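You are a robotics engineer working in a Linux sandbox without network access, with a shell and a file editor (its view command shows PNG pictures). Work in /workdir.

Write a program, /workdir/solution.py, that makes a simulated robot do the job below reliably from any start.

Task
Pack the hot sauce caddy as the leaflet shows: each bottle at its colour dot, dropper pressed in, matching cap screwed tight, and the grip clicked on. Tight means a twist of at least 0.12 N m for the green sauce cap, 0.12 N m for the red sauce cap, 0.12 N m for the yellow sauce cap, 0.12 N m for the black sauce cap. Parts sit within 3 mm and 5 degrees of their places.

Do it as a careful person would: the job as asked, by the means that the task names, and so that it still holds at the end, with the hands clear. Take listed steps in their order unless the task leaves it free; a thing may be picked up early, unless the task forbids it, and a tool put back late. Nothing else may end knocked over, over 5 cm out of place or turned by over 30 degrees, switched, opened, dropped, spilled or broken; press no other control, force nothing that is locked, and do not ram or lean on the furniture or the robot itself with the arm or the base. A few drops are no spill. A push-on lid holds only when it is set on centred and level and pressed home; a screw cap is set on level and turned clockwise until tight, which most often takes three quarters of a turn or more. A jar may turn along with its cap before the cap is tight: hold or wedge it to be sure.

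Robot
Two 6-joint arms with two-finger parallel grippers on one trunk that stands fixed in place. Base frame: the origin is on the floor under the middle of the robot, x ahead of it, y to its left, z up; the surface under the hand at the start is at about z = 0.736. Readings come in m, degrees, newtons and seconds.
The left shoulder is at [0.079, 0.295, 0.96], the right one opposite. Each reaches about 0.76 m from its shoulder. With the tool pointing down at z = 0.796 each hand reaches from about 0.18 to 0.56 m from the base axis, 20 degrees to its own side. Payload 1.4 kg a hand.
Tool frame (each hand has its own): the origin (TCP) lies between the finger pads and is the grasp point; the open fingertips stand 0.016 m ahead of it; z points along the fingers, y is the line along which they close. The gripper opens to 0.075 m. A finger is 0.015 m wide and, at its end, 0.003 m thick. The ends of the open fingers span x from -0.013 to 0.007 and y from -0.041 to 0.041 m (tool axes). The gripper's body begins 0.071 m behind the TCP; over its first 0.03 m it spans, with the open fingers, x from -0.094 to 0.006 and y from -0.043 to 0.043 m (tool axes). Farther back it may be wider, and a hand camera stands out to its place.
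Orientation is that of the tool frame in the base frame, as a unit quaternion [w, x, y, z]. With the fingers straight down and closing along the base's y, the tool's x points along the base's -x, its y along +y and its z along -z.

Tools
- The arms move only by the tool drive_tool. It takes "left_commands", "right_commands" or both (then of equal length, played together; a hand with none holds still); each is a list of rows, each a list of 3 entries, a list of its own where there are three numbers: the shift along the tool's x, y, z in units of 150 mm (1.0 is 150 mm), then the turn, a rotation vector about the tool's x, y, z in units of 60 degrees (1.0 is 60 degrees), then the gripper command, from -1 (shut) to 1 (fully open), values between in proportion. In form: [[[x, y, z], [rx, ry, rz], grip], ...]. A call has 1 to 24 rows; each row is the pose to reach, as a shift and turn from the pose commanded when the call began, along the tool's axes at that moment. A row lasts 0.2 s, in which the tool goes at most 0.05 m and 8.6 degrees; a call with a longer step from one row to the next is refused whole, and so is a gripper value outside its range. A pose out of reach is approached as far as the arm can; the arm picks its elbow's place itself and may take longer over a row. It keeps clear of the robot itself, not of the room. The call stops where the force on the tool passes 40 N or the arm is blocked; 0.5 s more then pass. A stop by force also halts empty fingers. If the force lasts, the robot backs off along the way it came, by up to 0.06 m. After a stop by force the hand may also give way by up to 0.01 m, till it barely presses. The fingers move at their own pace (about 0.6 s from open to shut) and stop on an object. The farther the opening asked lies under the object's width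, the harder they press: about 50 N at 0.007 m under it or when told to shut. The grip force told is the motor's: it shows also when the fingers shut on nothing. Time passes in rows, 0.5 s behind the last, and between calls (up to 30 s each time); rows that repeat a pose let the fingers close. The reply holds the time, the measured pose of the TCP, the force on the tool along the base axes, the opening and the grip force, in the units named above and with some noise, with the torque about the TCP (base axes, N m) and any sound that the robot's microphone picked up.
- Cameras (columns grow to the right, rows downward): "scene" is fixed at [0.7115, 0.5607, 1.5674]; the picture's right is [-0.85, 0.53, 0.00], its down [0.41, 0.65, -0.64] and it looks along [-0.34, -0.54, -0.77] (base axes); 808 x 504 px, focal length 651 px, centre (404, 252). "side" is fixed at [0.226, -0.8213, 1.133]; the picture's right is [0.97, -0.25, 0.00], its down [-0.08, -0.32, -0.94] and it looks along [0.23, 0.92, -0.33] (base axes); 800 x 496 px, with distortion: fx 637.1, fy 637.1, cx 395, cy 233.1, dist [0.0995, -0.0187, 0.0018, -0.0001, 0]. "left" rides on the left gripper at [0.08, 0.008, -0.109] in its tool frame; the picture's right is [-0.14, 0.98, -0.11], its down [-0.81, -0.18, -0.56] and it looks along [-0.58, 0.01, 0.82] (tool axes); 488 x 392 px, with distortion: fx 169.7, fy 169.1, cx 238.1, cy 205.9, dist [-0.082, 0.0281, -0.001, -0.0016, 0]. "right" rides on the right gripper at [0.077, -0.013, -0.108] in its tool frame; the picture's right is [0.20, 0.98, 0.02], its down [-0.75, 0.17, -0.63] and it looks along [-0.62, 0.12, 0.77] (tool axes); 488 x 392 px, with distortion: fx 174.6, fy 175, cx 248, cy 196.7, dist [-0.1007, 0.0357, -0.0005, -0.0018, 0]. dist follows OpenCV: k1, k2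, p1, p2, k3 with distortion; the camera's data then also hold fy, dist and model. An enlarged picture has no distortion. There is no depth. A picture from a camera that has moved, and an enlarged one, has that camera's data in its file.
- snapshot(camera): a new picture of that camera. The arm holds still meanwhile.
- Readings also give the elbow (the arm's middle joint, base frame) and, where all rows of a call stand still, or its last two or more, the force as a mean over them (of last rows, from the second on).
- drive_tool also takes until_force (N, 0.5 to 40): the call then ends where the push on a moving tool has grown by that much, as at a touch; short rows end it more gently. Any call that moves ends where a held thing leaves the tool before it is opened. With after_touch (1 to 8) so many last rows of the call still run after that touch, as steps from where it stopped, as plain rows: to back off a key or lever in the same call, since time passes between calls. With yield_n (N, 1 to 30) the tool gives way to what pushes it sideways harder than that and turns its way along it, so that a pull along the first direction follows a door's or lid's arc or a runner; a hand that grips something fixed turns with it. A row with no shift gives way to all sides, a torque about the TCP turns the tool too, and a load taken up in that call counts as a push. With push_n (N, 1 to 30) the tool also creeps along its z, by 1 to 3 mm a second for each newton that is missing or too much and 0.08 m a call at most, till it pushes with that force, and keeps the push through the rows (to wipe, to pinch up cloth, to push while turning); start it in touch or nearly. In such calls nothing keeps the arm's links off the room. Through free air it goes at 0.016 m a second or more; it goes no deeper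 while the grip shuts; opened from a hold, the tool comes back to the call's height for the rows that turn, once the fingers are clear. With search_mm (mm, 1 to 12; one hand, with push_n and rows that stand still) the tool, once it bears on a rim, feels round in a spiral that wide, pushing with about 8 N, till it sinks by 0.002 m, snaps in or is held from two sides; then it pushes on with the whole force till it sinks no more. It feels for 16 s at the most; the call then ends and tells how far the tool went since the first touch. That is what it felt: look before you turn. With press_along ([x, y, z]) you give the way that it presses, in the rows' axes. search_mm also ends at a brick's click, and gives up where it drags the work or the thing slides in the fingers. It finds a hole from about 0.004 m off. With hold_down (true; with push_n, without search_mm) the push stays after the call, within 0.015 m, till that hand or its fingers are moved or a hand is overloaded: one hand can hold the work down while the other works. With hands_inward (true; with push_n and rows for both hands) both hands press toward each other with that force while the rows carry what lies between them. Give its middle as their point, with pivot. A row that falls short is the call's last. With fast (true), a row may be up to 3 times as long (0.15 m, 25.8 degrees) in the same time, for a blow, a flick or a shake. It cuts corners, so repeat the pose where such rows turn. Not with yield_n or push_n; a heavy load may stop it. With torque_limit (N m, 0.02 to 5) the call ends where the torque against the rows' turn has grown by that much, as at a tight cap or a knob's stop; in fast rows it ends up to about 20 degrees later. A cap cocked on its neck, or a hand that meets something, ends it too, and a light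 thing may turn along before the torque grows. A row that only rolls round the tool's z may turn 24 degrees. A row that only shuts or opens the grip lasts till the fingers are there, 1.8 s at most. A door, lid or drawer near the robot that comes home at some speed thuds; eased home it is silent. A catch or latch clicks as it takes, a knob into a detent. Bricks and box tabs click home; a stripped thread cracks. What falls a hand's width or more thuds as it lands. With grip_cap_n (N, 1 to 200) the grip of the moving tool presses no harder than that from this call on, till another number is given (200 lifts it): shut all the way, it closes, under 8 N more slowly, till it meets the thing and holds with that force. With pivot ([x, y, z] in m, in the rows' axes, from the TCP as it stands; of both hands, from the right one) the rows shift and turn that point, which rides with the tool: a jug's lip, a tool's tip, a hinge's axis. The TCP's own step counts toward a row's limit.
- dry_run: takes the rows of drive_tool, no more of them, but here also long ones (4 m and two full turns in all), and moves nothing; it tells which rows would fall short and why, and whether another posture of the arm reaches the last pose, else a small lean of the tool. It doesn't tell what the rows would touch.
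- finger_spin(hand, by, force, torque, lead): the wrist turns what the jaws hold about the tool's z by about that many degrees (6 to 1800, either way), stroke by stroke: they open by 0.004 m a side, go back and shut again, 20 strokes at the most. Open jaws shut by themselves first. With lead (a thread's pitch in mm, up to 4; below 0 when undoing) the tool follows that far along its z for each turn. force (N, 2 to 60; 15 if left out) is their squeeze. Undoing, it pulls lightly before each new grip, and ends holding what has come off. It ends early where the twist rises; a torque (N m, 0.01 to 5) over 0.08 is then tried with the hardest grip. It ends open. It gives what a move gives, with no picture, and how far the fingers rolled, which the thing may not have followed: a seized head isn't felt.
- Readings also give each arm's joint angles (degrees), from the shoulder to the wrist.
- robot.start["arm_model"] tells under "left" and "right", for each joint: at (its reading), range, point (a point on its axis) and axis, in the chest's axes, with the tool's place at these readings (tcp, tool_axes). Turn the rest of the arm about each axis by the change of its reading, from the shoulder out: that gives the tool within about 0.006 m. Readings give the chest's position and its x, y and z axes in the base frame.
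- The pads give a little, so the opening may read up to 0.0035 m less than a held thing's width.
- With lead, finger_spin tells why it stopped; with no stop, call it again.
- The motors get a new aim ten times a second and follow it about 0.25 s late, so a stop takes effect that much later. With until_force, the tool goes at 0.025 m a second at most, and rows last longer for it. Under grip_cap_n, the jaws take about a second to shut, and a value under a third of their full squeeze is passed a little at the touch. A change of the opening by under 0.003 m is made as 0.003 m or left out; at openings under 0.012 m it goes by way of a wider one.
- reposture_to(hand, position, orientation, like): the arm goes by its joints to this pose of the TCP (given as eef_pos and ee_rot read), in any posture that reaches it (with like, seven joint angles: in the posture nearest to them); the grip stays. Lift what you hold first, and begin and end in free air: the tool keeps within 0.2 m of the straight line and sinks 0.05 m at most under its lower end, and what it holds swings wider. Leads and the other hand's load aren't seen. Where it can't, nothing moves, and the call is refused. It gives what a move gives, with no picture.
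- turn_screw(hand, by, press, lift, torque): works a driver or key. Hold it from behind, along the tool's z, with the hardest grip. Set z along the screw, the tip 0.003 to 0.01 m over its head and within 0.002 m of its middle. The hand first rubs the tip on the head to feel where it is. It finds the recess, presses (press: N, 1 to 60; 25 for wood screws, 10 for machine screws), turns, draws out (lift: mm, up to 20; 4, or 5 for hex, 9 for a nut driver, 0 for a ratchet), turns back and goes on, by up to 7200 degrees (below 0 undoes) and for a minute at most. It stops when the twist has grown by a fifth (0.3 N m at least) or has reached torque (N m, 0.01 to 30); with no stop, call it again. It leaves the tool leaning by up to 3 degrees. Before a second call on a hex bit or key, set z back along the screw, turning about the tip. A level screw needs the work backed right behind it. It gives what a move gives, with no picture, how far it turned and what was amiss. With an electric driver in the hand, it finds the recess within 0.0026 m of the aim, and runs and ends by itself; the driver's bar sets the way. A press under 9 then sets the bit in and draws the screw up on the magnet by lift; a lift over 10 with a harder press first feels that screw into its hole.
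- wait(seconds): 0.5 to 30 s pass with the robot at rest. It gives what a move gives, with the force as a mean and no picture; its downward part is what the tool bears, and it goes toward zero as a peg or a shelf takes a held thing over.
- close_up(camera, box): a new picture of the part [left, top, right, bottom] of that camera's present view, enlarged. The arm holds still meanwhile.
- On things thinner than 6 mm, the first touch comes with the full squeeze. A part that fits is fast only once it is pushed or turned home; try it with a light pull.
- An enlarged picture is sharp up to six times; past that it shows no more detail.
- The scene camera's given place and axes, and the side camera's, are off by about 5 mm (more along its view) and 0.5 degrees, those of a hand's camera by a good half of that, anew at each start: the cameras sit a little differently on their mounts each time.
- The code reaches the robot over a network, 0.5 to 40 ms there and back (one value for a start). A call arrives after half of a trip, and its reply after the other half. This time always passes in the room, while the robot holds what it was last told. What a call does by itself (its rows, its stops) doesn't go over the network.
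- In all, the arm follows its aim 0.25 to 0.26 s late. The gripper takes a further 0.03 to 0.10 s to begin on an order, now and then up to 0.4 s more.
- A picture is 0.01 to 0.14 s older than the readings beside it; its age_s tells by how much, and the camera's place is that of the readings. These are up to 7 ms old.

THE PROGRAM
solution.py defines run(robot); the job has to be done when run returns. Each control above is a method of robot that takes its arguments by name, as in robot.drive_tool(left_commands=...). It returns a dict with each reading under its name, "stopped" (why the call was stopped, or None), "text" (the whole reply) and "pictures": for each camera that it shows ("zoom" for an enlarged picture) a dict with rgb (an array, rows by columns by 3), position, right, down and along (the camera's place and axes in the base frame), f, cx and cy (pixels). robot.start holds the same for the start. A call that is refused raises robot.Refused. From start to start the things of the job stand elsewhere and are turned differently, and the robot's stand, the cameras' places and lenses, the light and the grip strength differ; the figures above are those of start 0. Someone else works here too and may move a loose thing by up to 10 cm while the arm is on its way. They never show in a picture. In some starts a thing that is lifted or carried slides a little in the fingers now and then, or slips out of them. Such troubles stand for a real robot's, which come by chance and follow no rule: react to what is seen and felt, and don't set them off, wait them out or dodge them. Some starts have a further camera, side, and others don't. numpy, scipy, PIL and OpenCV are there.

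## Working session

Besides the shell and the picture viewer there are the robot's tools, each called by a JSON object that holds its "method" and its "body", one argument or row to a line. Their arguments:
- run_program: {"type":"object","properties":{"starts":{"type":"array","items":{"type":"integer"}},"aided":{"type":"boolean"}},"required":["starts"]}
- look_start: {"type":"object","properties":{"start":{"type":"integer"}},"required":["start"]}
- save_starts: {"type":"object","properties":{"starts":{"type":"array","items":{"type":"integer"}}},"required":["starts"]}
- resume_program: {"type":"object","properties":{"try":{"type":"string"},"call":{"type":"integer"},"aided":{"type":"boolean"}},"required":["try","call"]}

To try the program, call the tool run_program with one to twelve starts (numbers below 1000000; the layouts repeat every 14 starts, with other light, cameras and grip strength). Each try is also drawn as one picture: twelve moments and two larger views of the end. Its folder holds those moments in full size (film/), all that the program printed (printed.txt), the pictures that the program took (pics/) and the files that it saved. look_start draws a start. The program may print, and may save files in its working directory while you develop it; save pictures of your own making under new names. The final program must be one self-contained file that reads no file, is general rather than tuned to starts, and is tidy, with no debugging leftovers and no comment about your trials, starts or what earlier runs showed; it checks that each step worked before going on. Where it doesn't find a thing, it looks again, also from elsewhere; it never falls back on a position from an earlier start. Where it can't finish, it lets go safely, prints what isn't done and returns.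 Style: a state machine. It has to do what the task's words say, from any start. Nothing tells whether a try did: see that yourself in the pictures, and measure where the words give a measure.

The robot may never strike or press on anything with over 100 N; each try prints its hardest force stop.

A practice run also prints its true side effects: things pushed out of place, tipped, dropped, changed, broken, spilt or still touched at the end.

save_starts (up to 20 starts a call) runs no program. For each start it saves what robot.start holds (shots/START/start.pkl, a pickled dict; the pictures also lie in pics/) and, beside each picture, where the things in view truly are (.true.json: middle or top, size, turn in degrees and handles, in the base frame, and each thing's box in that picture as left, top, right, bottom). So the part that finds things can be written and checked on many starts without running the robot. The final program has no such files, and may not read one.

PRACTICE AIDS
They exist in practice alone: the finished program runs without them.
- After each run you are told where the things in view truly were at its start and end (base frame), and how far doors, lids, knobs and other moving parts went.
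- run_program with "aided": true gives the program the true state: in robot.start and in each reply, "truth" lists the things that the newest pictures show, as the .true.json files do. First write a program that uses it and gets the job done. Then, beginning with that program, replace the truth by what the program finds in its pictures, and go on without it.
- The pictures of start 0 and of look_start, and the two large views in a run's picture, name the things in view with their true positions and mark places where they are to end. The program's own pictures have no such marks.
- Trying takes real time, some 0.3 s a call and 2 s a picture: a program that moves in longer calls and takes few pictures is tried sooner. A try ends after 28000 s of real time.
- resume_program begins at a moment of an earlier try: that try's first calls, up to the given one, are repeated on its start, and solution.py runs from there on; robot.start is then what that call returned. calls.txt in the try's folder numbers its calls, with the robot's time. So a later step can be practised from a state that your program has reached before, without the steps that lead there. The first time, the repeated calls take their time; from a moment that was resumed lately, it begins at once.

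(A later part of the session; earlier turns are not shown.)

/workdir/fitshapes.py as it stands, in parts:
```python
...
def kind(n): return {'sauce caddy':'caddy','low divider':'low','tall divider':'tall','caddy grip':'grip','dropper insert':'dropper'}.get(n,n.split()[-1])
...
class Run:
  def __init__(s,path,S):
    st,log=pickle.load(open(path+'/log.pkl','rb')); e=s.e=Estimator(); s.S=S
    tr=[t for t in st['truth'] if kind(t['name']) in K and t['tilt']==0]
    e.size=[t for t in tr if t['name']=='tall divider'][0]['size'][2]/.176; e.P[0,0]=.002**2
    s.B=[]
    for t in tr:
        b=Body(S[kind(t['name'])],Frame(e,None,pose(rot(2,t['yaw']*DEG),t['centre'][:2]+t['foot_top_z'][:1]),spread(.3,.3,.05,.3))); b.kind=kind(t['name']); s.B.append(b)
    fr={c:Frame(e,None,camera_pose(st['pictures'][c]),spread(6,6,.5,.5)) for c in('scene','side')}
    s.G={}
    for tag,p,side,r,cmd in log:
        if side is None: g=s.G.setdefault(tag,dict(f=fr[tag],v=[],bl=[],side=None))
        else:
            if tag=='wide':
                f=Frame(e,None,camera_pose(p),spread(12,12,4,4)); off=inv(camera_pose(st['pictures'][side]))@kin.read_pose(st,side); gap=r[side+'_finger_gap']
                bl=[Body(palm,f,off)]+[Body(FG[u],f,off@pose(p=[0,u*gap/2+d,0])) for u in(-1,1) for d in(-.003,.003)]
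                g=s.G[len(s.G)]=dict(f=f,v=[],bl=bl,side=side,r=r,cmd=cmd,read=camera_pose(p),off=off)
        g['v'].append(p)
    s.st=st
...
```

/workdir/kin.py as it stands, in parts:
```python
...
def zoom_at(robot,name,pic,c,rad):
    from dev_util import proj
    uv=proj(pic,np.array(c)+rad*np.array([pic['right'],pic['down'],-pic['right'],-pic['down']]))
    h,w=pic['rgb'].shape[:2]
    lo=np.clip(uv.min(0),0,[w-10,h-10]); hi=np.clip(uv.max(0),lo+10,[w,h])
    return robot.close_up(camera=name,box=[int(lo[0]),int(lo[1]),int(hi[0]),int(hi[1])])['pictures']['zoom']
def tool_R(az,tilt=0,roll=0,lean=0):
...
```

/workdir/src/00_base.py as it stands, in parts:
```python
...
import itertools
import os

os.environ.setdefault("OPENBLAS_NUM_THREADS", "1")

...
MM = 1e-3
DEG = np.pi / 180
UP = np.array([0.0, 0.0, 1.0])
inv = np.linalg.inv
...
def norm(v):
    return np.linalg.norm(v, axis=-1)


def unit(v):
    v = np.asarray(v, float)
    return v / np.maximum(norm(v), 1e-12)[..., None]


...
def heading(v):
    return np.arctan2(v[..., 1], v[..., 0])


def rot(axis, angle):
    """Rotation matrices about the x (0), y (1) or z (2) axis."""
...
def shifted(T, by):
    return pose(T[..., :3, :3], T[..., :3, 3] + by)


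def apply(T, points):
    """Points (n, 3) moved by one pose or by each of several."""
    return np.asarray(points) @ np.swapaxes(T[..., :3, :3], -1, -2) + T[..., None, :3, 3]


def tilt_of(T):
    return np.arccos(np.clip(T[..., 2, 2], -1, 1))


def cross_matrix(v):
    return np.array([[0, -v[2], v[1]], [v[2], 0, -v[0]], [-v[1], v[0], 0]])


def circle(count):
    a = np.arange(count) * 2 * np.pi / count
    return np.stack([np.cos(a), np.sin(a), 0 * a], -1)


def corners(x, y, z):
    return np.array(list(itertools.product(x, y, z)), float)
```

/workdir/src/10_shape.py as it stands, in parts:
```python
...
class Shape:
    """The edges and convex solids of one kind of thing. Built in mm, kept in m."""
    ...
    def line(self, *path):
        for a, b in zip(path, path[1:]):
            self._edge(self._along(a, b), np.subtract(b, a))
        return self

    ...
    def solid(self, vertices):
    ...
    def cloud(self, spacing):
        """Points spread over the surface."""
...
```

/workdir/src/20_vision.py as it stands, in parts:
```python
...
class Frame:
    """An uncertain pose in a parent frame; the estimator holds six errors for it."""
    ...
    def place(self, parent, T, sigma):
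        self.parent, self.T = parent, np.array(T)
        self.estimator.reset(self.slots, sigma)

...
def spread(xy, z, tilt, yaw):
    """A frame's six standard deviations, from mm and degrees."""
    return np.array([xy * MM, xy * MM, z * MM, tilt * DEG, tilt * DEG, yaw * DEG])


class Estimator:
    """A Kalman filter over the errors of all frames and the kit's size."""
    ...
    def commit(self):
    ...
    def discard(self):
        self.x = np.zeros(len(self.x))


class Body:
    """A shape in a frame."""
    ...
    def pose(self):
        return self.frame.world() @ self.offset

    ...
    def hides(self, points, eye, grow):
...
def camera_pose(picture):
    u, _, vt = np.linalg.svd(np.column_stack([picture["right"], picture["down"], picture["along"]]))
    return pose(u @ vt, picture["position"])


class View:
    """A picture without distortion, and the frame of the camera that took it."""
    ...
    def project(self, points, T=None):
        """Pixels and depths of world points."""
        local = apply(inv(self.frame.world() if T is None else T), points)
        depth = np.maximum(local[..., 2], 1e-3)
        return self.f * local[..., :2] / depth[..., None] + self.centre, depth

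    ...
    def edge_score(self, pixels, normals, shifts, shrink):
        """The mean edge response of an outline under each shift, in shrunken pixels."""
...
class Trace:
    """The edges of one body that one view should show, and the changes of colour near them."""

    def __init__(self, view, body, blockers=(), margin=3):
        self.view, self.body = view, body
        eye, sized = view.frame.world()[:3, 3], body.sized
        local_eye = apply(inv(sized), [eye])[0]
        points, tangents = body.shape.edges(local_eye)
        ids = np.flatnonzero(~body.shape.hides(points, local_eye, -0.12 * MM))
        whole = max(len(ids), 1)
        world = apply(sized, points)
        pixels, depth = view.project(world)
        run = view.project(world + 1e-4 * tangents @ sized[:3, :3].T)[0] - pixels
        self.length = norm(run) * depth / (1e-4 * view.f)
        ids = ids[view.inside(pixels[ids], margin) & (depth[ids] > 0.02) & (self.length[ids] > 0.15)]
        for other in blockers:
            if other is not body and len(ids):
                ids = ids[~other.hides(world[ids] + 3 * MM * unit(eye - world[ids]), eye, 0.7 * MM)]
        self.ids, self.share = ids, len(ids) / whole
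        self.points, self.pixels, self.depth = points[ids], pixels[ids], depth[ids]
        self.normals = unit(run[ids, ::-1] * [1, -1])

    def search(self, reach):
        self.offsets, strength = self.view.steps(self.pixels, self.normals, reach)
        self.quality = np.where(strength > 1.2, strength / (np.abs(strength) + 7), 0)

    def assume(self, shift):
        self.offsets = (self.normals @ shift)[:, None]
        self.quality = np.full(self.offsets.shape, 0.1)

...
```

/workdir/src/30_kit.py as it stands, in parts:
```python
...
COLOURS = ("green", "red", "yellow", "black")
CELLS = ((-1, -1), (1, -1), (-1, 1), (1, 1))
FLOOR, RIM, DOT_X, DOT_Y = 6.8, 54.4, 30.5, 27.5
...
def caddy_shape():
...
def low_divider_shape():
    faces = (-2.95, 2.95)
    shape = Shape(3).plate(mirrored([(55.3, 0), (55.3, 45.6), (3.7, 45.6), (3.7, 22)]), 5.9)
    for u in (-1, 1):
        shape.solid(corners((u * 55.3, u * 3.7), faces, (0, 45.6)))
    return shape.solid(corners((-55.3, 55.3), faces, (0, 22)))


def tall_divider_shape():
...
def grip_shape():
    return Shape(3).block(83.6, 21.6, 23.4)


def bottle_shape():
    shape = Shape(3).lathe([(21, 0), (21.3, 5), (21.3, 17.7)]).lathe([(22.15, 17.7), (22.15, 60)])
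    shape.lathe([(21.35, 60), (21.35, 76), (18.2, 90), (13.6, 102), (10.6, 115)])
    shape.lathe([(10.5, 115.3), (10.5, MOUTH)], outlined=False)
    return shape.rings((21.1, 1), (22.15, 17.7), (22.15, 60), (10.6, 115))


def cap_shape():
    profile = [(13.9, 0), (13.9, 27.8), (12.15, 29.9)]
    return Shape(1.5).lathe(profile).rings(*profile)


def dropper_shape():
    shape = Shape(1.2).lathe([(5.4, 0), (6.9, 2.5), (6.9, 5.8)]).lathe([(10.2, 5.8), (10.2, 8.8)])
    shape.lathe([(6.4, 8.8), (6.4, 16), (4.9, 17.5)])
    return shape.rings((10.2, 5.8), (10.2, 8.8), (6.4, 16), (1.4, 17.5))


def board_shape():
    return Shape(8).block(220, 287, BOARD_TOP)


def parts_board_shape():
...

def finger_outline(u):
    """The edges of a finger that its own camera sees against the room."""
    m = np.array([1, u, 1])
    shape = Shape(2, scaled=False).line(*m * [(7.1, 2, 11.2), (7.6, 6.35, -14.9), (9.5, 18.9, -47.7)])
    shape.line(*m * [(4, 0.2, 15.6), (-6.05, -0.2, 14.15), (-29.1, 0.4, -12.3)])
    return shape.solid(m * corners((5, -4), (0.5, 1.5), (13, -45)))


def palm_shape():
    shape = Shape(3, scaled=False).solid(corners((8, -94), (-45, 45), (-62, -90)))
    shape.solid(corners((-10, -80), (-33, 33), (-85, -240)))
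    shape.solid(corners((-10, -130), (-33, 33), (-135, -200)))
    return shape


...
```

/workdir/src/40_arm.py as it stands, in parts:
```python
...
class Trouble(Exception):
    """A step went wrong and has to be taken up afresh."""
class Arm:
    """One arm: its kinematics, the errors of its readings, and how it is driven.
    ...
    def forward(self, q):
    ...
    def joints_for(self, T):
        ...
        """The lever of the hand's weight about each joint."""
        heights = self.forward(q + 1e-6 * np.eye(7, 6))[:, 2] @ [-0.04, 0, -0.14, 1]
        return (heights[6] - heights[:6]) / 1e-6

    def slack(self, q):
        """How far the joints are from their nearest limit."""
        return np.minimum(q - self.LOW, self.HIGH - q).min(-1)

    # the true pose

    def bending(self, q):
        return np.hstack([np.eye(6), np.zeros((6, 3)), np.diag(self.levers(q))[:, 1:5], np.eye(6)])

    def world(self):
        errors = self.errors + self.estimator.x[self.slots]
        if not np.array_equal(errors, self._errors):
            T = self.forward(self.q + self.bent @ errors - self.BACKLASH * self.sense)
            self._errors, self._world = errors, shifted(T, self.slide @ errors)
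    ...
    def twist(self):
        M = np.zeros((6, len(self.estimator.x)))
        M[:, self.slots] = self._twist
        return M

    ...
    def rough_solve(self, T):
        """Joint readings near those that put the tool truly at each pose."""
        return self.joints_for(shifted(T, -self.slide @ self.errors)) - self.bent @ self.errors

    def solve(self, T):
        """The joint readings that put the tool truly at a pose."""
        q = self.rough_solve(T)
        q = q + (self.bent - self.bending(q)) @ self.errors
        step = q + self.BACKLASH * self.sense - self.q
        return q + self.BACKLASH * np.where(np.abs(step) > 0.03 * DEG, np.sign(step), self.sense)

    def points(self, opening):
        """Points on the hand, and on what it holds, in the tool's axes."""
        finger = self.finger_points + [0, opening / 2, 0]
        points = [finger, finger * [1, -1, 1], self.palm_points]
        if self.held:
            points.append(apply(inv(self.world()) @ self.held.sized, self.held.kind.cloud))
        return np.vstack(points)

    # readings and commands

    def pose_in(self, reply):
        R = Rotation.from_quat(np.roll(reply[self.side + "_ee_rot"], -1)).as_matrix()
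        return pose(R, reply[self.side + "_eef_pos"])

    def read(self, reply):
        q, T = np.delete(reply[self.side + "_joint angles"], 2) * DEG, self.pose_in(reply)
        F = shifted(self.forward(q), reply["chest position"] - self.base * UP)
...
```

{"method": "run_program", "body": {
  "starts": [3],
  "aided": true
}}

```text
start 3: the program ran to its end; ended at 172 s after 143 calls; force stops 0; side effects: none; picture: runs/012_start3/film.png
truly, at the start (base frame, m): sauce caddy middle [0.524, 0.031, 0.76], turned -26.0 degrees; low divider middle [0.524, -0.172, 0.766], turned 81.0 degrees; tall divider middle [0.569, -0.164, 0.828], turned 83.0 degrees; green sauce bottle middle [0.513, 0.287, 0.81], turned 59.0 degrees; red sauce bottle middle [0.624, 0.279, 0.81], turned 135.0 degrees; yellow sauce bottle middle [0.584, 0.231, 0.81], turned 77.0 degrees; black sauce bottle middle [0.488, 0.204, 0.81], turned -177.0 degrees; caddy grip middle [0.452, -0.077, 0.755], turned 142.0 degrees; dropper insert middle [0.442, -0.253, 0.752], turned 44.0 degrees; green sauce cap middle [0.398, 0.306, 0.758], turned 20.0 degrees; dropper insert middle [0.364, -0.094, 0.742], turned 77.0 degrees; red sauce cap middle [0.483, 0.474, 0.748], turned 124.0 degrees; dropper insert middle [0.535, -0.289, 0.742], turned -43.0 degrees; yellow sauce cap middle [0.42, 0.226, 0.758], turned 83.0 degrees; dropper insert middle [0.633, -0.229, 0.742], turned 44.0 degrees; black sauce cap middle [0.413, 0.268, 0.758], turned -89.0 degrees
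truly, at the end (base frame, m): sauce caddy middle [0.524, 0.031, 0.76], turned -26.0 degrees; low divider middle [0.524, -0.172, 0.766], turned 81.0 degrees; tall divider middle [0.569, -0.164, 0.828], turned 83.0 degrees; green sauce bottle middle [0.513, 0.287, 0.81], turned 59.0 degrees; red sauce bottle middle [0.624, 0.279, 0.81], turned 135.0 degrees; yellow sauce bottle middle [0.584, 0.231, 0.81], turned 77.0 degrees; black sauce bottle middle [0.488, 0.204, 0.81], turned -177.0 degrees; caddy grip middle [0.452, -0.077, 0.755], turned 142.0 degrees; dropper insert middle [0.442, -0.253, 0.752], turned 44.0 degrees; green sauce cap middle [0.398, 0.306, 0.758], turned 20.0 degrees; dropper insert middle [0.364, -0.094, 0.742], turned 77.0 degrees; red sauce cap middle [0.483, 0.474, 0.748], turned 124.0 degrees; dropper insert middle [0.535, -0.289, 0.742], turned -43.0 degrees; yellow sauce cap middle [0.42, 0.226, 0.758], turned 83.0 degrees; dropper insert middle [0.633, -0.229, 0.742], turned 44.0 degrees; black sauce cap middle [0.413, 0.268, 0.758], turned -89.0 degrees
[(4, 0.38), (1, 0.32), (7, 0.26), (2, 0.31), (2, 0.31), (10, 0.39), (11, 0.31), (6, 0.13), (1, 0.34), (2, 0.37)]
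[(12, 1.67), (1, 0.37), (2, 0.38), (10, 0.36), (5, 0.34), (2, 0.34), (3, 0.34), (12, 0.67), (12, 0.59), (4, 0.29)]
0 [0.69 0.3  0.7 ]
16 [0.6  0.32 0.72]
```

```bash
cd /workdir && python3 - <<'E'
p='src/20_vision.py'; s=open(p).read()
i=s.index('    def assume(')
s=s[:i]+'''    def motion(self):
        """How the estimator's errors move (six rows) and grow (one row) the body before the camera."""
        M = np.pad(self.body.frame.twist() - self.view.frame.twist(), ((0, 1), (0, 0)))
        M[6, 0] = self.body.shape.scaled
        return M

    def flow(self):
        """The points' pixels and depths now, and how the pixels change with each row of the motion."""
        T, sized = self.view.frame.world(), self.body.sized
        world = apply(sized, self.points)
        pixels, depth = self.view.project(world, T)
        pull = self.view.f * T[:3, :2].T - (pixels - self.view.centre)[:, :, None] * T[:3, 2]
        pull /= depth[:, None, None]
        growth = pull @ (world - sized[:3, 3])[:, :, None]
        return pixels, depth, np.concatenate([pull, np.cross(world[:, None], pull), growth], -1)

    def equations(self, width):
        """Information and pull of the likeliest edges; support tells how much of the outline is borne out."""
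        pixels, depth, flow = self.flow()
        gaps = self.offsets - ((pixels - self.pixels) * self.normals).sum(1)[:, None]
        likelihood = self.quality * np.exp(-0.5 * (gaps / width) ** 2)
        best = np.arange(len(gaps)), likelihood.argmax(1)
        self.support = float(np.mean(np.minimum(likelihood[best] / 0.35, 1)))
        weight = likelihood[best] / (0.5 ** 2 + (0.35 * MM * self.view.f / depth) ** 2) * min(1, 60 / len(gaps))
        J, M = np.einsum("ij,ijk->ik", self.normals, flow), self.motion()
        return M.T @ (J.T * weight @ J) @ M, M.T @ (J.T @ (weight * gaps[best]))

    def guesses(self, count=3):
        """The likeliest errors of the estimate, found by sliding the outline, and their coarseness in pixels."""
        estimator, M = self.body.frame.estimator, self.motion()
        values, vectors = np.linalg.eigh(M @ estimator.P @ M.T)
        roots, vectors = np.sqrt(values[values > 1e-13]), vectors[:, values > 1e-13]
        few = slice(None, None, len(self.ids) // 130 + 1)
        pixels, normals, flow = self.pixels[few], self.normals[few], self.flow()[2][few] @ (vectors * roots)
        drift = flow.mean(0)
        undo = np.linalg.pinv(drift)
        in_place = np.eye(len(roots)) - undo @ drift
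        warp = np.sqrt(np.mean(np.sum((np.einsum("ij,ijk->ik", normals, flow) @ in_place) ** 2, 1)))
        reach, extent = 3.5 * norm(drift), norm(np.ptp(pixels, axis=0))
        if reach.max() < 3 and warp < 1:
            return [estimator.x], 1
        shrink = max(1, round(min(max(reach.max() / 22, warp / 2.5, extent / 160), extent / 30)))
        xs, ys = (np.arange(-n, n + 1) for n in np.minimum(reach / shrink + 1, 45).astype(int))
        shifts = np.stack(np.meshgrid(xs, ys), -1).reshape(-1, 2).astype(np.int32)
        distance = np.sum(shifts @ inv(drift @ drift.T / shrink ** 2 + 0.3 * np.eye(2)) * shifts, 1)
        shifts, distance = shifts[distance < 14], distance[distance < 14]
        draws = int(np.clip(14 * (warp / shrink) ** 2, 1, 70))
        samples = np.random.default_rng(0).normal(size=(draws, len(roots))) @ in_place
        samples[0] = 0
        scores = np.array([self.view.edge_score(pixels + flow @ z, normals, shifts, shrink)
                           - 0.002 * (z @ z + distance) for z in samples])
        best, found = scores.max(0), []
        top, undo = best.max(), drift.T @ inv(drift @ drift.T + 0.1 * shrink ** 2 * np.eye(2))
        while len(found) < count and best.max() >= min(0.65 * top, top):
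            k = best.argmax()
            z = samples[scores[:, k].argmax()] + undo @ shifts[k] * shrink
            found.append(estimator.P @ M.T @ (vectors / roots) @ z)
            best[norm(shifts - shifts[k]) < 3] = -9
        return found, shrink


class Camera:
    """One of the robot's cameras, and the frame that tells where it truly is."""

    def __init__(self, robot, name, frame):
        self.robot, self.name, self.frame = robot, name, frame
        picture = robot.start["pictures"][name]
        self.size = np.array(picture["rgb"].shape[1::-1])
        self.f, self.centre = picture["f"], np.array([picture["cx"], picture["cy"]])
        self.bulge = picture["dist"][:2] if picture.get("dist") is not None else (0, 0)

    def box_around(self, points, pad=0.0):
        """The part of the camera's view that holds the points, or None."""
        local = apply(inv(self.frame.world()), points)
        local = local[local[:, 2] > 0.3 * norm(local)]
        if not len(local):
            return None
        flat = local[:, :2] / local[:, 2:]
        r2 = np.minimum(np.sum(flat ** 2, 1), 3)[:, None]
        pixels = self.f * flat * (1 + self.bulge[0] * r2 + self.bulge[1] * r2 ** 2) + self.centre
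        per_metre = self.f / local[:, 2].mean()
        low = np.clip(pixels.min(0) - pad * per_metre, 0, self.size)
        high = np.clip(pixels.max(0) + pad * per_metre, 0, self.size)
        if (high - low).min() < 6:
            return None
        span = self.size * np.clip(((high - low) / self.size).max(), max(1 / 6, per_metre / 4500), 1)
        low = np.clip((low + high - span) / 2, 0, self.size - span)
        return [int(v) for v in (*low, *(low + span))]

    def shoot(self, box):
        return View(self.robot.close_up(camera=self.name, box=box)["pictures"]["zoom"], self.frame)
'''
open(p,'w').write(s)
E
cat >> src/30_kit.py <<'E'


# ---------------------------------------------------------------- how each kind of part rests and is held

DOWN = np.diag([-1.0, 1.0, -1.0])
PAD = np.array([0.5, 0, 10]) * MM
SLANTS = np.array([-30, -20, -10, 0, 10, 20, 30, 38, 45, 52]) * DEG


class Grasp:
    """The fingertips' place on a part (mm), the tool's slant about the closing axis, and the width held."""

    def __init__(self, point, slant, width, turn=0.0, cost=0.0):
        self.point, self.slant, self.width = np.array(point) * MM, slant, width * MM
        self.R, self.cost = rot(2, turn) @ DOWN @ rot(1, -slant), cost

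    def tool(self, scale, lean=0.0):
        R = self.R @ rot(0, lean)
        return pose(R, self.point * scale - R @ PAD)


def from_above(x, y, lowest, width, turn=0.0, cost=0.0, slants=SLANTS):
    """Grasps whose fingertips reach down to a given height on the part."""
    return [Grasp((x, y, lowest + 6.5 * abs(np.sin(s)) + 6 * np.cos(s)), s, width, turn,
                  cost + 1.2 * (s - 0.15) ** 2) for s in slants]


def from_aside(z, width, depth, turn=0.0, cost=2.0):
    """Grasps across a part's axis, for one that doesn't stand upright."""
    return [Grasp(rot(2, turn) @ [depth * np.sin(s), 0, z], s, width, turn, cost)
            for s in np.arange(-180, 180, 10) * DEG]


def lying(tilt, axis=1):
    return rot(axis, tilt * DEG)


class Kind:
    """A shape with its symmetric turns about z, the ways it can be held and the ways it can rest."""

    def __init__(self, name, shape, turns, grasps=(), rests=()):
        self.name, self.shape, self.grasps = name, shape, grasps
        self.round, self.turns = turns > 2, pose(rot(2, np.arange(turns) * 2 * np.pi / turns))
        self.cloud, self.height = shape.cloud(12 * MM), shape.vertices[:, 2].max()
        self.rests = [np.eye(3), *rests]

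    def resting(self, R, scale):
        """The pose, turned by R, whose middle is over the origin and whose lowest point is level with it."""
        p = -R @ self.shape.centre
        p[2] = -(self.shape.vertices @ R[2]).min()
        return pose(R, p * scale)


CADDY = Kind("caddy", caddy_shape(), 2,
             [g for x in (-40, -20, 20, 40) for g in from_above(x, 56, 24, 7.9, 0, abs(x) / 100)
              + from_above(x, -56, 24, 7.9, 0, abs(x) / 100)
              + from_above(62, x * 0.85, 24, 7.9, np.pi / 2, abs(x) / 100)
              + from_above(-62, x * 0.85, 24, 7.9, np.pi / 2, abs(x) / 100)])
LOW_DIVIDER = Kind("low divider", low_divider_shape(), 2,
                   [g for x in (-30, -17, 0, 17, 30) for g in from_above(x, 0, 16, 5.9, 0, abs(abs(x) - 17) / 40)],
                   [lying(90, 0)])
TALL_DIVIDER = Kind("tall divider", tall_divider_shape(), 2,
                    from_above(0, 0, 140, 5.9) + from_above(0, 0, 152, 49.6, np.pi / 2, 0.6)
                    + from_aside(163, 49.6, -4, np.pi / 2), [lying(90, 0)])
GRIP = Kind("grip", grip_shape(), 2, from_above(0, 0, 5, 21.6) + from_aside(12, 21.6, 0), [lying(90, 0)])
BOTTLE = Kind("bottle", bottle_shape(), 24,
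              from_above(0, 0, 117, 21, slants=np.r_[SLANTS, 60 * DEG, 68 * DEG]) + from_aside(66, 42.7, 6),
              [lying(91)])
CAP = Kind("cap", cap_shape(), 24, from_above(0, 0, 12, 27.8) + from_aside(17, 27.8, 1), [lying(90), lying(180)])
DROPPER = Kind("dropper", dropper_shape(), 24,
               from_above(0, 0, 9.6, 12.8) + from_aside(7.3, 20.4, -1), [lying(50), lying(122), lying(180)])
BOARD = Kind("board", board_shape(), 2)
PARTS_BOARD = Kind("parts board", parts_board_shape(), 1)


class Part(Body):
    """A thing on the table, in a hand or in its place."""

    def __init__(self, kind, frame, colour=None):
        super().__init__(kind.shape, frame)
        self.kind, self.colour, self.found = kind, colour, False

    def __str__(self):
        return f"{self.colour} {self.kind.name}" if self.colour else self.kind.name
E
sed -i '/^DOWN = np.diag/d' src/40_arm.py
cat > src/50_station.py <<'E'


# ---------------------------------------------------------------- the robot and what it knows of the table

class Station:
    """The arms, the cameras and the estimate of where everything is."""

    def __init__(self, robot):
        self.robot, self.estimator = robot, Estimator()
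        self.arms = [Arm(self, side) for side in ("left", "right")]
        self.cameras = {arm.side: Camera(robot, arm.side, arm.mount) for arm in self.arms}
        for name, picture in robot.start["pictures"].items():
            if name not in self.cameras:
                frame = Frame(self.estimator, None, camera_pose(picture), spread(7, 7, 0.5, 0.5))
                self.cameras[name] = Camera(robot, name, frame)
        self.table = Frame(self.estimator, None, pose(p=(0, 0, 0.738)), spread(0, 9, 0, 0))
        self.parts = []
        self.caddy, self.low, self.tall, self.grip = map(self.add, (CADDY, LOW_DIVIDER, TALL_DIVIDER, GRIP))
        self.boards = [self.add(BOARD), self.add(PARTS_BOARD)]
        self.bottles = {colour: self.add(BOTTLE, colour) for colour in COLOURS}
        self.caps = {colour: self.add(CAP, colour) for colour in COLOURS}
        self.droppers = [self.add(DROPPER) for _ in COLOURS]

    def add(self, kind, colour=None):
        self.parts.append(Part(kind, Frame(self.estimator, self.table), colour))
        return self.parts[-1]

    @property
    def scale(self):
        return self.estimator.scale

    @property
    def level(self):
        return self.table.world()[2, 3]

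    def call(self, control, **arguments):
        reply = getattr(self.robot, control)(**arguments)
        for arm in self.arms:
            arm.read(reply)
        return reply

    def known(self):
        return [part for part in self.parts if part.found]

    def blockers(self):
        return self.known() + [body for arm in self.arms for body in (*arm.fingers, arm.palm)]

    def attach(self, part, parent, sigma, T=None):
        """From now on the part moves with a parent frame."""
        part.frame.place(parent, inv(parent.world()) @ (part.pose if T is None else T), sigma)

    def fit(self, body, view, coarse, blockers=(), widths=None):
        """Pulls the estimate to the edges in a view, for now; gives the trace if enough of it is in sight."""
        for reach, widths in ((2 * coarse + 3, (1.5 * coarse + 1, coarse + 0.5)), (4, (1.8, 1.3, 1.3))):
            trace = Trace(view, body, blockers)
            if len(trace.ids) < 16:
                return None
            trace.search(reach)
            for width in widths:
                self.estimator.solve(*trace.equations(width))
        return trace

    def locate(self, body, view, need=0.6):
        """Fits a body to a view and keeps a fit that the picture bears out. None means out of sight."""
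        blockers, estimator = self.blockers(), self.estimator
        trace = Trace(view, body, blockers)
        if len(trace.ids) < 24 or trace.share < 0.25:
            return None
        guesses, coarse = trace.guesses()
        best = 0, None, None, None
        for rank, guess in enumerate(guesses):
            estimator.x = guess
            fitted = self.fit(body, view, coarse, blockers)
            merit = fitted.support - 0.02 * rank - 0.15 * (1 - fitted.share) if fitted else 0
            if merit > best[0]:
                best = merit, estimator.x, estimator.shrink, fitted
        debug_fit(self, body, view, trace, best)  # DEV
        if best[0] < need:
            estimator.discard()
            return False
        estimator.x, estimator.shrink = best[1:3]
        estimator.commit()
        return True

    def doubt(self, body, camera):
        """The standard deviation of a body's place as a camera would see it."""
        M = body.frame.twist() - camera.frame.twist()
        M = M[:3] - cross_matrix(body.centre) @ M[3:]
        M = cross_matrix(unit(body.centre - camera.frame.world()[:3, 3])) @ M
        return np.sqrt(np.linalg.eigvalsh(M @ self.estimator.P @ M.T)[-1])

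    def look(self, bodies, first=None, enough=4):
        """Locates bodies with one camera after the other; tells how many saw each where it is thought to be."""
        seen = dict.fromkeys(bodies, 0)
        for name in sorted(self.cameras, key=lambda name: (name != first, name in ("left", "right"))):
            camera, views = self.cameras[name], []
            eye = camera.frame.world()[:3, 3]
            for body in bodies:
                points = apply(body.sized, body.kind.cloud[::len(body.kind.cloud) // 40 + 1])
                hidden = np.any([other.hides(points, eye, 0) for other in self.blockers() if other is not body], 0)
                corners_now = apply(body.sized, body.shape.vertices)
                box = camera.box_around(corners_now, 3 * self.doubt(body, camera) + 6 * MM)
                if seen[body] >= enough or box is None or hidden.mean() > 0.85:
                    continue
                wanted = camera.f * camera.size[0] / (box[2] - box[0])
                view = next((v for v in views if v.f > 0.7 * wanted
                             and v.inside(v.project(corners_now)[0], 12).all()), None) or camera.shoot(box)
                views.append(view)
                seen[body] += bool(self.locate(body, view))
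        return [seen[body] for body in bodies]

    def calibrate_mount(self, arm):
        """Finds where a hand's camera truly sits from how it sees the fingers."""
        camera = self.cameras[arm.side]
        outlines = [Body(finger_outline(u), arm, pose(p=(0, u * arm.gap / 2, 0))) for u in (-1, 1)]
        view = camera.shoot(camera.box_around(np.vstack([apply(b.pose, b.shape.points) for b in outlines]), 0.012))
        both = Shape(2, scaled=False).solid(corners((0, 1), (0, 1), (-60, -61)))
        both.points = np.vstack([apply(b.offset, b.shape.points) for b in outlines])
        both.tangents = np.vstack([b.shape.tangents for b in outlines])
        return self.locate(Body(both, arm), view, blockers=())
E
python3 - <<'E'
p='/workdir/src/50_station.py'; s=open(p).read()
s=s.replace("def locate(self, body, view, need=0.6):","def locate(self, body, view, need=0.6, blockers=None):").replace("blockers, estimator = self.blockers(), self.estimator","blockers, estimator = self.blockers() if blockers is None else blockers, self.estimator").replace("blockers=(), widths=None","blockers=()")
i=s.index("        outlines = [")
s=s[:i]+'''        outline = Body(fingers_outline(arm.gap / MM), arm)
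        view = camera.shoot(camera.box_around(apply(outline.pose, outline.shape.points), 0.012))
        return self.locate(outline, view, blockers=())
'''
open(p,'w').write(s)
p='/workdir/src/30_kit.py'; s=open(p).read()
i=s.index("def finger_outline"); j=s.index("def palm_shape")
s=s[:i]+'''def fingers_outline(gap):
    """The edges of the fingers that their own camera sees against the room."""
    shape = Shape(2, scaled=False).solid(corners((8, -94), (-45, 45), (-62, -90)))
    for edge in ([(7.1, 2, 11.2), (7.6, 6.35, -14.9), (9.5, 18.9, -47.7)],
                 [(4, 0.2, 15.6), (-6.05, -0.2, 14.15), (-29.1, 0.4, -12.3)]):
        for u in (-1, 1):
            shape.line(*[(x, u * (y + gap / 2), z) for x, y, z in edge])
    return shape


'''+s[j:]
open(p,'w').write(s)
E
cat > src/60_plan.py <<'E'


# ---------------------------------------------------------------- planning

ROOMY = 0.03


class Planner:
    """Chooses grasps and paths that the arms can reach and that touch nothing."""

    def __init__(self, station):
        self.station = station

    def obstacles(self, arm, ignore=()):
        hands = [body for other in self.station.arms if other is not arm
                 for body in (*other.fingers, other.palm, other.stalk)]
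        return hands + [part for part in self.station.known() if part is not arm.held and part not in ignore]

    def clearance(self, points, obstacles, pads=0.0):
        """For each set of points, the least room between them and the table or an obstacle."""
        room = np.minimum(points[..., 2] - self.station.level, 2 * ROOMY)
        for body in obstacles:
            sized = body.sized
            box = apply(sized, body.shape.vertices)
            low, high = box.min(0) - 1.4 * ROOMY, box.max(0) + 1.4 * ROOMY
            near = np.nonzero((points[..., 1] > low[1]) & (points[..., 1] < high[1]) & (points[..., 2] < high[2]))
            inside = ((points[near] > low) & (points[near] < high)).all(-1)
            near = tuple(index[inside] for index in near)
            for first in range(0, inside.sum(), 20000):
                some = tuple(index[first:first + 20000] for index in near)
                room[some] = np.minimum(room[some], body.shape.distance(apply(inv(sized), points[some])))
        return np.minimum((room - pads).min(-1), ROOMY)

    def rate(self, arm, tools, opening, obstacles, lift, most=60):
        """The cost of having the hand at each pose and raising it from there; infinite where it can't be."""
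        q = arm.rough_solve(np.stack([tools, shifted(tools, lift * UP)]))
        slack = arm.slack(q)
        cost = (0.012 / (np.maximum(slack, 0) + 0.012) * [[1.5], [0.7]]).sum(0) + 0.08 * q[0, :, 5] ** 2
        cost += 0.5 * np.maximum(0.9 - q[0, :, 2], 0) + 0.4 * (q[0, :, 4] - np.pi / 2) ** 2
        cost[slack.min(0) < 0] = np.inf
        cost[np.argsort(cost)[most:]] = np.inf
        able = np.isfinite(cost)
        points = arm.hand_points(opening)
        pads = np.interp(points[:, 2], (-0.06, 0), (5 * MM, 0))
        room = self.clearance(apply(tools[able], points), obstacles, pads)
        cost[able] += np.where(room > 0, 0.006 / (np.abs(room) + 0.002), np.inf)
        return cost

    def best_hold(self, arm, part, grasp, poses, gap, lift, ignore=(), leans=(0,)):
        """The cheapest way to have a grasp on a part at one of some poses: cost, index, tool in the part's axes."""
        holds = np.concatenate([part.kind.turns @ grasp.tool(part.scale, lean * DEG) for lean in leans])
        tools = (np.asarray(poses)[:, None] @ holds).reshape(-1, 4, 4)
        cost = self.rate(arm, tools, grasp.width * part.scale + gap, self.obstacles(arm, ignore), lift)
        cost = cost.reshape(len(poses), -1) + np.repeat(np.abs(leans), len(part.kind.turns)) / 4
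        index, hold = np.unravel_index(cost.argmin(), cost.shape)
        return cost.min(), index, holds[hold]

    def transfer(self, part, goals, rise, drop, leans=(0,)):
        """The arm and grasp that take a part from where it is to one of the goals, or None."""
        best = None
        for arm, grasp in itertools.product(self.station.arms, part.kind.grasps):
            if best and grasp.cost > best.cost:
                continue
            taking, _, hold = self.best_hold(arm, part, grasp, [part.pose], TAKING_GAP, rise, [part], leans)
            if np.isfinite(taking):
                leaving, index, _ = self.best_hold(arm, part, grasp, goals, LEAVING_GAP, drop, [part])
                cost = grasp.cost + taking + leaving
                if cost < (best.cost if best else np.inf):
                    best = SimpleNamespace(cost=cost, arm=arm, grasp=grasp, hold=hold, goal=goals[index])
        return best

    def raised(self, arm, q, height):
        """Joints that hold the hand higher, and nearer where the arm's reach ends."""
        T = shifted(arm.forward(q), height * UP)
        inward = unit((arm.base - T[:3, 3]) * [1, 1, 0])
        options = arm.joints_for(shifted(T, np.arange(0, 0.2, 0.005)[:, None] * inward))
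        return np.clip(options[np.argmax(options[:, 2] > arm.LOW[2])], arm.LOW + DEG, arm.HIGH - DEG)

    def route(self, arm, goal):
        """Joint waypoints to a goal along which the hand and its load keep clear of everything."""
        points, obstacles = arm.points(max(arm.opening, arm.gap)), self.obstacles(arm)
        ends = np.array([arm.q, goal])
        at_ends = apply(arm.predict(ends), points)
        room_at_ends = self.clearance(at_ends, obstacles)
        heights = (0, 0.03, 0.06, 0.1, 0.15, 0.21)
        starts, stops = ([self.raised(arm, q, h) if h else q for h in heights] for q in ends)
        over = [None, *(np.r_[ends[:, 0].mean(), np.array(q) * DEG, ends[:, 4:].mean(0)]
                        for q in ((0, 80, 80), (-15, 85, 75)))]
        checked = {}

        def shortfall(a, b):
            key = a.tobytes(), b.tobytes()
            if key not in checked:
                along = apply(arm.predict(np.linspace(a, b, int(arm.sweep(a, b) / 0.02) + 2)), points)
                away = norm(along[:, None] - at_ends).min(-1)
                needed = np.minimum((room_at_ends - 2 * MM + 0.08 * away).min(1), 0.022)
                checked[key] = max((needed - self.clearance(along, obstacles)).max(), 0)
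            return checked[key]

        options = [[q for q in (arm.q, a, middle, b, goal) if q is not None]
                   for middle in over for a in starts for b in stops]
        options.sort(key=lambda way: sum(arm.sweep(a, b) for a, b in zip(way, way[1:])))
        best = np.inf, None
        for way in options:
            worst = max(shortfall(a, b) for a, b in zip(way, way[1:]))
            if worst < best[0]:
                best = worst, way
            if worst == 0:
                break
        debug("route", arm.side, "short %.1f" % (best[0] / MM), room_at_ends / MM)  # DEV
        if best[0] > 0.016:
            raise Trouble(f"the {arm.side} arm has no free way")
        return [b for a, b in zip(best[1], best[1][1:]) if arm.sweep(a, b) > 1e-4]
E
python3 - <<'E'
p='/workdir/src/40_arm.py'; s=open(p).read()
i=s.index("    def points(self"); j=s.index("    # readings and commands")
s=s[:i]+'''    def predict(self, q):
        """About where the tool truly is at joint readings."""
        return shifted(self.forward(q + self.bent @ self.errors), self.slide @ self.errors)

    def hand_points(self, opening):
        finger = self.finger_points + [0, opening / 2, 0]
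        return np.vstack([finger, finger * [1, -1, 1], self.palm_points])

    def points(self, opening):
        """Points on the hand, and on what it holds, in the tool's axes."""
        if not self.held:
            return self.hand_points(opening)
        load = apply(inv(self.world()) @ self.held.sized, self.held.kind.cloud)
        return np.vstack([self.hand_points(self.gap), load])

'''+s[j:]
s=s.replace('''    # the true pose
''','''    @staticmethod
    def sweep(a, b):
        """About how far the hand's farthest point travels between two sets of joints."""
        step = b - a
        return norm(np.r_[step * [0.45, 0.3, 0.25, 0.05, 0.2, 0.12], 0.2 * step[1:4].sum()])

    # the true pose
''')
open(p,'w').write(s)
p='/workdir/src/00_base.py'; s=open(p).read()
s=s.replace("import os\n","import os\nfrom types import SimpleNamespace\n"); open(p,'w').write(s)
p='/workdir/src/60_plan.py'; s=open(p).read()
s=s.replace("ROOMY = 0.03\n","ROOMY, TAKING_GAP, LEAVING_GAP = 0.03, 0.016, 0.008\n"); open(p,'w').write(s)
E
cat > devlib.py <<'E'
# dev helpers executed after the sources
import sys,time,pickle,traceback
np.set_printoptions(precision=1,suppress=True,linewidth=200,floatmode='fixed')
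DEV=SimpleNamespace(log=None,n=0,calls=0,truth=[],pics=True)
def debug(*a):
    if DEV.log is None: DEV.log=open('log.txt','w')
    print('[%d]'%DEV.calls,*a,file=DEV.log,flush=True)
def debug_fit(st,body,view,trace,best):
    f=best[3]; DEV.n+=1
    cam=[k for k,c in st.cameras.items() if c.frame is view.frame]
    e=st.estimator; x=e.x; e.discard(); rel=lambda:apply(inv(view.frame.world()),[body.centre])[0]; a=rel()
    if f: e.x=best[1]
    d=view.frame.world()[:3,:3]@(rel()-a); e.x=x
    debug('  fit#%d'%DEV.n,cam and cam[0],body if isinstance(body,Part) else 'other','merit %.2f share %.2f n %d'%(best[0],trace.share,len(trace.ids)),d/MM)
    if not DEV.pics: return
    im=view.rgb.copy()
    for t,c in((trace,(255,0,255)),(f,(0,255,255))):
        for p in (t.flow()[0] if t is f and False else t.pixels) if t else(): cv2.circle(im,tuple((p*16).astype(int)),10 if t is trace else 14,c,-1,cv2.LINE_AA,4)
    cv2.putText(im,'%d %.2f'%(DEV.n,best[0]),(3,18),0,.6,(255,255,0),2)
    os.makedirs('fits',exist_ok=True); cv2.imwrite('fits/%04d.jpg'%DEV.n,im[...,::-1],[1,90])
class Spy:
    def __init__(s,robot): s.r=robot; s.start=robot.start; s.Refused=robot.Refused
    def __getattr__(s,n):
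        def f(**k):
            r=getattr(s.r,n)(**k); DEV.calls+=1; DEV.last=r
            if r.get('truth'): DEV.truth=r['truth']
            if r.get('stopped'): debug('STOPPED',r['stopped'])
            for l in r['text'].split('\n'):
                if n not in('close_up','snapshot') and not l.startswith(('time','left','right','chest','truth')): debug('TEXT',l[:200])
            return r
        return f
def true_pose(t,kind,scale):
    R=rot(2,t['yaw']*DEG)@rot(1,t['tilt']*DEG)
    return pose(R,t['centre']-R@(kind.shape.centre*scale))
def seed(st,truth,noise=3):
    scale=[t for t in truth if t['name']=='tall divider'][0]['size'][2]/.176; dr=iter(st.droppers)
    for t in truth:
        n=t['name']; w=n.split()
        p={'sauce caddy':st.caddy,'low divider':st.low,'tall divider':st.tall,'caddy grip':st.grip}.get(n) or (next(dr) if n=='dropper insert' else st.bottles[w[0]] if w[-1]=='bottle' else st.caps[w[0]] if w[-1]=='cap' else None)
        if p: st.attach(p,st.table,spread(noise,noise if p is not st.caddy else 0,.2,noise),true_pose(t,p.kind,scale)); p.found=True
        if p is st.caddy: st.table.T[2,3]=t['foot_top_z'][0]; p.frame.T[2,3]=0
    return scale
def show(p): T=p.pose; return '%s %s yaw %.1f tilt %.1f'%(p,p.centre/MM,heading(T[:3,0])/DEG,tilt_of(T)/DEG)
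def versus(st,p):
    c=[t for t in DEV.truth if t['name'].split()[-1] in (p.kind.name.split()[-1],'insert' if p.kind is DROPPER else '')]
    if not c: return show(p)
    t=min(c,key=lambda t:norm(t['centre']-p.centre)); return show(p)+' | true %s yaw %s tilt %s'%(np.array(t['centre'])/MM,t['yaw'],t['tilt'])
E
cat > loadsrc.py <<'E'
import glob
for _f in sorted(glob.glob('/workdir/src/*.py'))+['/workdir/devlib.py']: exec(compile(open(_f).read(),_f,'exec'))
E
cat > tmp/screwplan.py <<'E'
exec(open('/workdir/loadsrc.py').read()); sys.path.insert(0,'/workdir')
from dev_util import load
st=Station(SimpleNamespace(start=load(0))); pl=Planner(st)
print(len(st.arms[0].hand_points(.03)))
st.estimator.size=float(sys.argv[1]); s=st.scale
for x,y in((.34,0),(.38,0),(.42,0),(.38,.12)):
  for yaw in(0,45,90):
    C=pose(rot(2,yaw*DEG),(x,y,.738)); P={st.caddy:C,st.tall:C@pose(p=(0,0,FLOOR*MM*s))}
    for c,cell in zip(COLOURS,CELLS):
        P[st.bottles[c]]=C@pose(p=np.array([*cell,1])*(DOT_X,DOT_Y,FLOOR)*MM*s); P[st.caps[c]]=shifted(P[st.bottles[c]],.122*s*UP)
    for p,T in P.items(): st.attach(p,st.table,np.zeros(6),T); p.found=True
    out=[]
    for c in COLOURS:
      o=[]
      for arm in st.arms:
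        best=(0,0)
        for g in from_above(0,0,17,27.8):
            tools=P[st.caps[c]]@pose(rot(2,np.arange(72)*5*DEG))@g.tool(s)
            ok=np.isfinite(pl.rate(arm,tools,g.width*s+.008,[p for p in P if p not in(st.caps[c],st.bottles[c])],0.0,99))
            run=max(len(r) for r in ''.join('01'[int(k)] for k in np.r_[ok,ok]).split('0'))*5
            best=max(best,(run,round(g.slant/DEG)))
        o.append('%3d@%3d'%best)
      out.append('(%+d,%+d) '%tuple((P[st.caps[c]]-C)[:2,3]/MM)+' '.join(o))
    print(x,y,'%2d'%yaw,' | '.join(out))
E
time python3 tmp/screwplan.py 0.92;python3 tmp/screwplan.py 1.08
```

```text
642
0.34 0  0 (-28,-25) 120@  0 155@ 52 | (+28,-25) 120@  0 115@ 52 | (-28,+25) 155@ 52 120@  0 | (+28,+25) 115@ 52 120@  0
0.34 0 45 (-1,-37) 120@  0 105@ 52 | (+37,+1) 120@  0 115@  0 | (-37,-1) 160@ 52 105@ 52 | (+1,+37) 160@ 52 120@  0
0.34 0 90 (+25,-28) 120@  0 120@  0 | (+25,+28) 120@  0 120@  0 | (-25,-28) 115@ 52 150@ 52 | (-25,+28) 150@ 52 115@ 52
0.38 0  0 (-28,-25) 120@  0 155@ 52 | (+28,-25) 100@ 10 110@ 52 | (-28,+25) 155@ 52 120@  0 | (+28,+25) 110@ 52 100@ 10
0.38 0 45 (-1,-37) 100@ 10 105@ 52 | (+37,+1) 100@ 10 100@ 10 | (-37,-1) 165@ 52 110@ 52 | (+1,+37) 160@ 52 100@ 10
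0.38 0 90 (+25,-28) 100@ 10 120@  0 | (+25,+28) 120@  0 100@ 10 | (-25,-28) 115@ 52 155@ 52 | (-25,+28) 155@ 52 115@ 52
0.42 0  0 (-28,-25) 100@ 10 150@ 52 | (+28,-25)  90@ 10 105@ 52 | (-28,+25) 150@ 52 100@ 10 | (+28,+25) 105@ 52  90@ 10
0.42 0 45 (-1,-37) 100@ 10 100@ 52 | (+37,+1) 100@ 10  95@ 10 | (-37,-1) 165@ 52 110@ 52 | (+1,+37) 155@ 52  95@ 10
0.42 0 90 (+25,-28) 100@ 10 100@ 10 | (+25,+28) 100@ 10 100@ 10 | (-25,-28) 115@ 52 160@ 52 | (-25,+28) 160@ 52 115@ 52
0.38 0.12  0 (-28,-25) 125@-10 155@ 52 | (+28,-25) 120@  0 110@ 52 | (-28,+25) 135@ 52  40@ 52 | (+28,+25) 105@-10  40@ 30
0.38 0.12 45 (-1,-37) 145@-10 105@ 52 | (+37,+1) 145@-10  60@ 52 | (-37,-1) 175@ 52  90@ 52 | (+1,+37) 140@ 52  45@ 52
0.38 0.12 90 (+25,-28) 145@-10  55@ 52 | (+25,+28) 145@-10  40@ 30 | (-25,-28) 130@ 52 140@ 52 | (-25,+28) 170@ 52  90@ 52
642
0.34 0  0 (-32,-29) 130@  0 170@ 45 | (+32,-29)  95@ 10 125@ 38 | (-32,+29) 170@ 45 130@  0 | (+32,+29) 125@ 38  95@ 10
0.34 0 45 (-2,-44) 130@  0 120@ 45 | (+44,+2) 130@  0 115@  0 | (-44,-2) 165@ 38 120@ 45 | (+2,+44) 170@ 38 120@  0
0.34 0 90 (+29,-32)  95@ 10 130@  0 | (+29,+32) 130@  0  95@ 10 | (-29,-32) 120@ 38 165@ 45 | (-29,+32) 165@ 45 120@ 38
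0.38 0  0 (-32,-29) 130@  0 170@ 45 | (+32,-29)  95@ 10 115@ 38 | (-32,+29) 170@ 45 130@  0 | (+32,+29) 115@ 38  95@ 10
0.38 0 45 (-2,-44)  95@ 10 115@ 52 | (+44,+2)  95@ 10  95@ 10 | (-44,-2) 170@ 38 120@ 45 | (+2,+44) 165@ 38  95@ 10
0.38 0 90 (+29,-32)  95@ 10 130@  0 | (+29,+32) 130@  0  95@ 10 | (-29,-32) 120@ 38 170@ 45 | (-29,+32) 170@ 45 120@ 38
0.42 0  0 (-32,-29)  95@ 10 160@ 45 | (+32,-29)  75@ 20 105@ 38 | (-32,+29) 160@ 45  95@ 10 | (+32,+29) 105@ 38  75@ 20
0.42 0 45 (-2,-44)  75@ 20 110@ 45 | (+44,+2)  75@ 20  55@ 38 | (-44,-2) 170@ 38 120@ 52 | (+2,+44) 155@ 38  65@ 38
0.42 0 90 (+29,-32)  75@ 20  95@ 10 | (+29,+32)  95@ 10  75@ 20 | (-29,-32) 115@ 38 170@ 52 | (-29,+32) 170@ 52 115@ 38
0.38 0.12  0 (-32,-29) 135@-10 165@ 52 | (+32,-29) 130@  0 105@ 38 | (-32,+29) 150@ 45  45@ 52 | (+32,+29) 110@ 38  35@ 30
0.38 0.12 45 (-2,-44) 130@  0 115@ 52 | (+44,+2) 130@  0  50@ 52 | (-44,-2) 185@ 38  95@ 52 | (+2,+44) 150@ 38  35@ 52
0.38 0.12 90 (+29,-32) 130@  0  65@ 52 | (+29,+32) 155@-10  25@ 38 | (-29,-32) 140@ 38 150@ 45 | (-29,+32) 185@ 45  85@ 52
real	0m8.072s
user	0m7.917s
sys	0m0.144s
```

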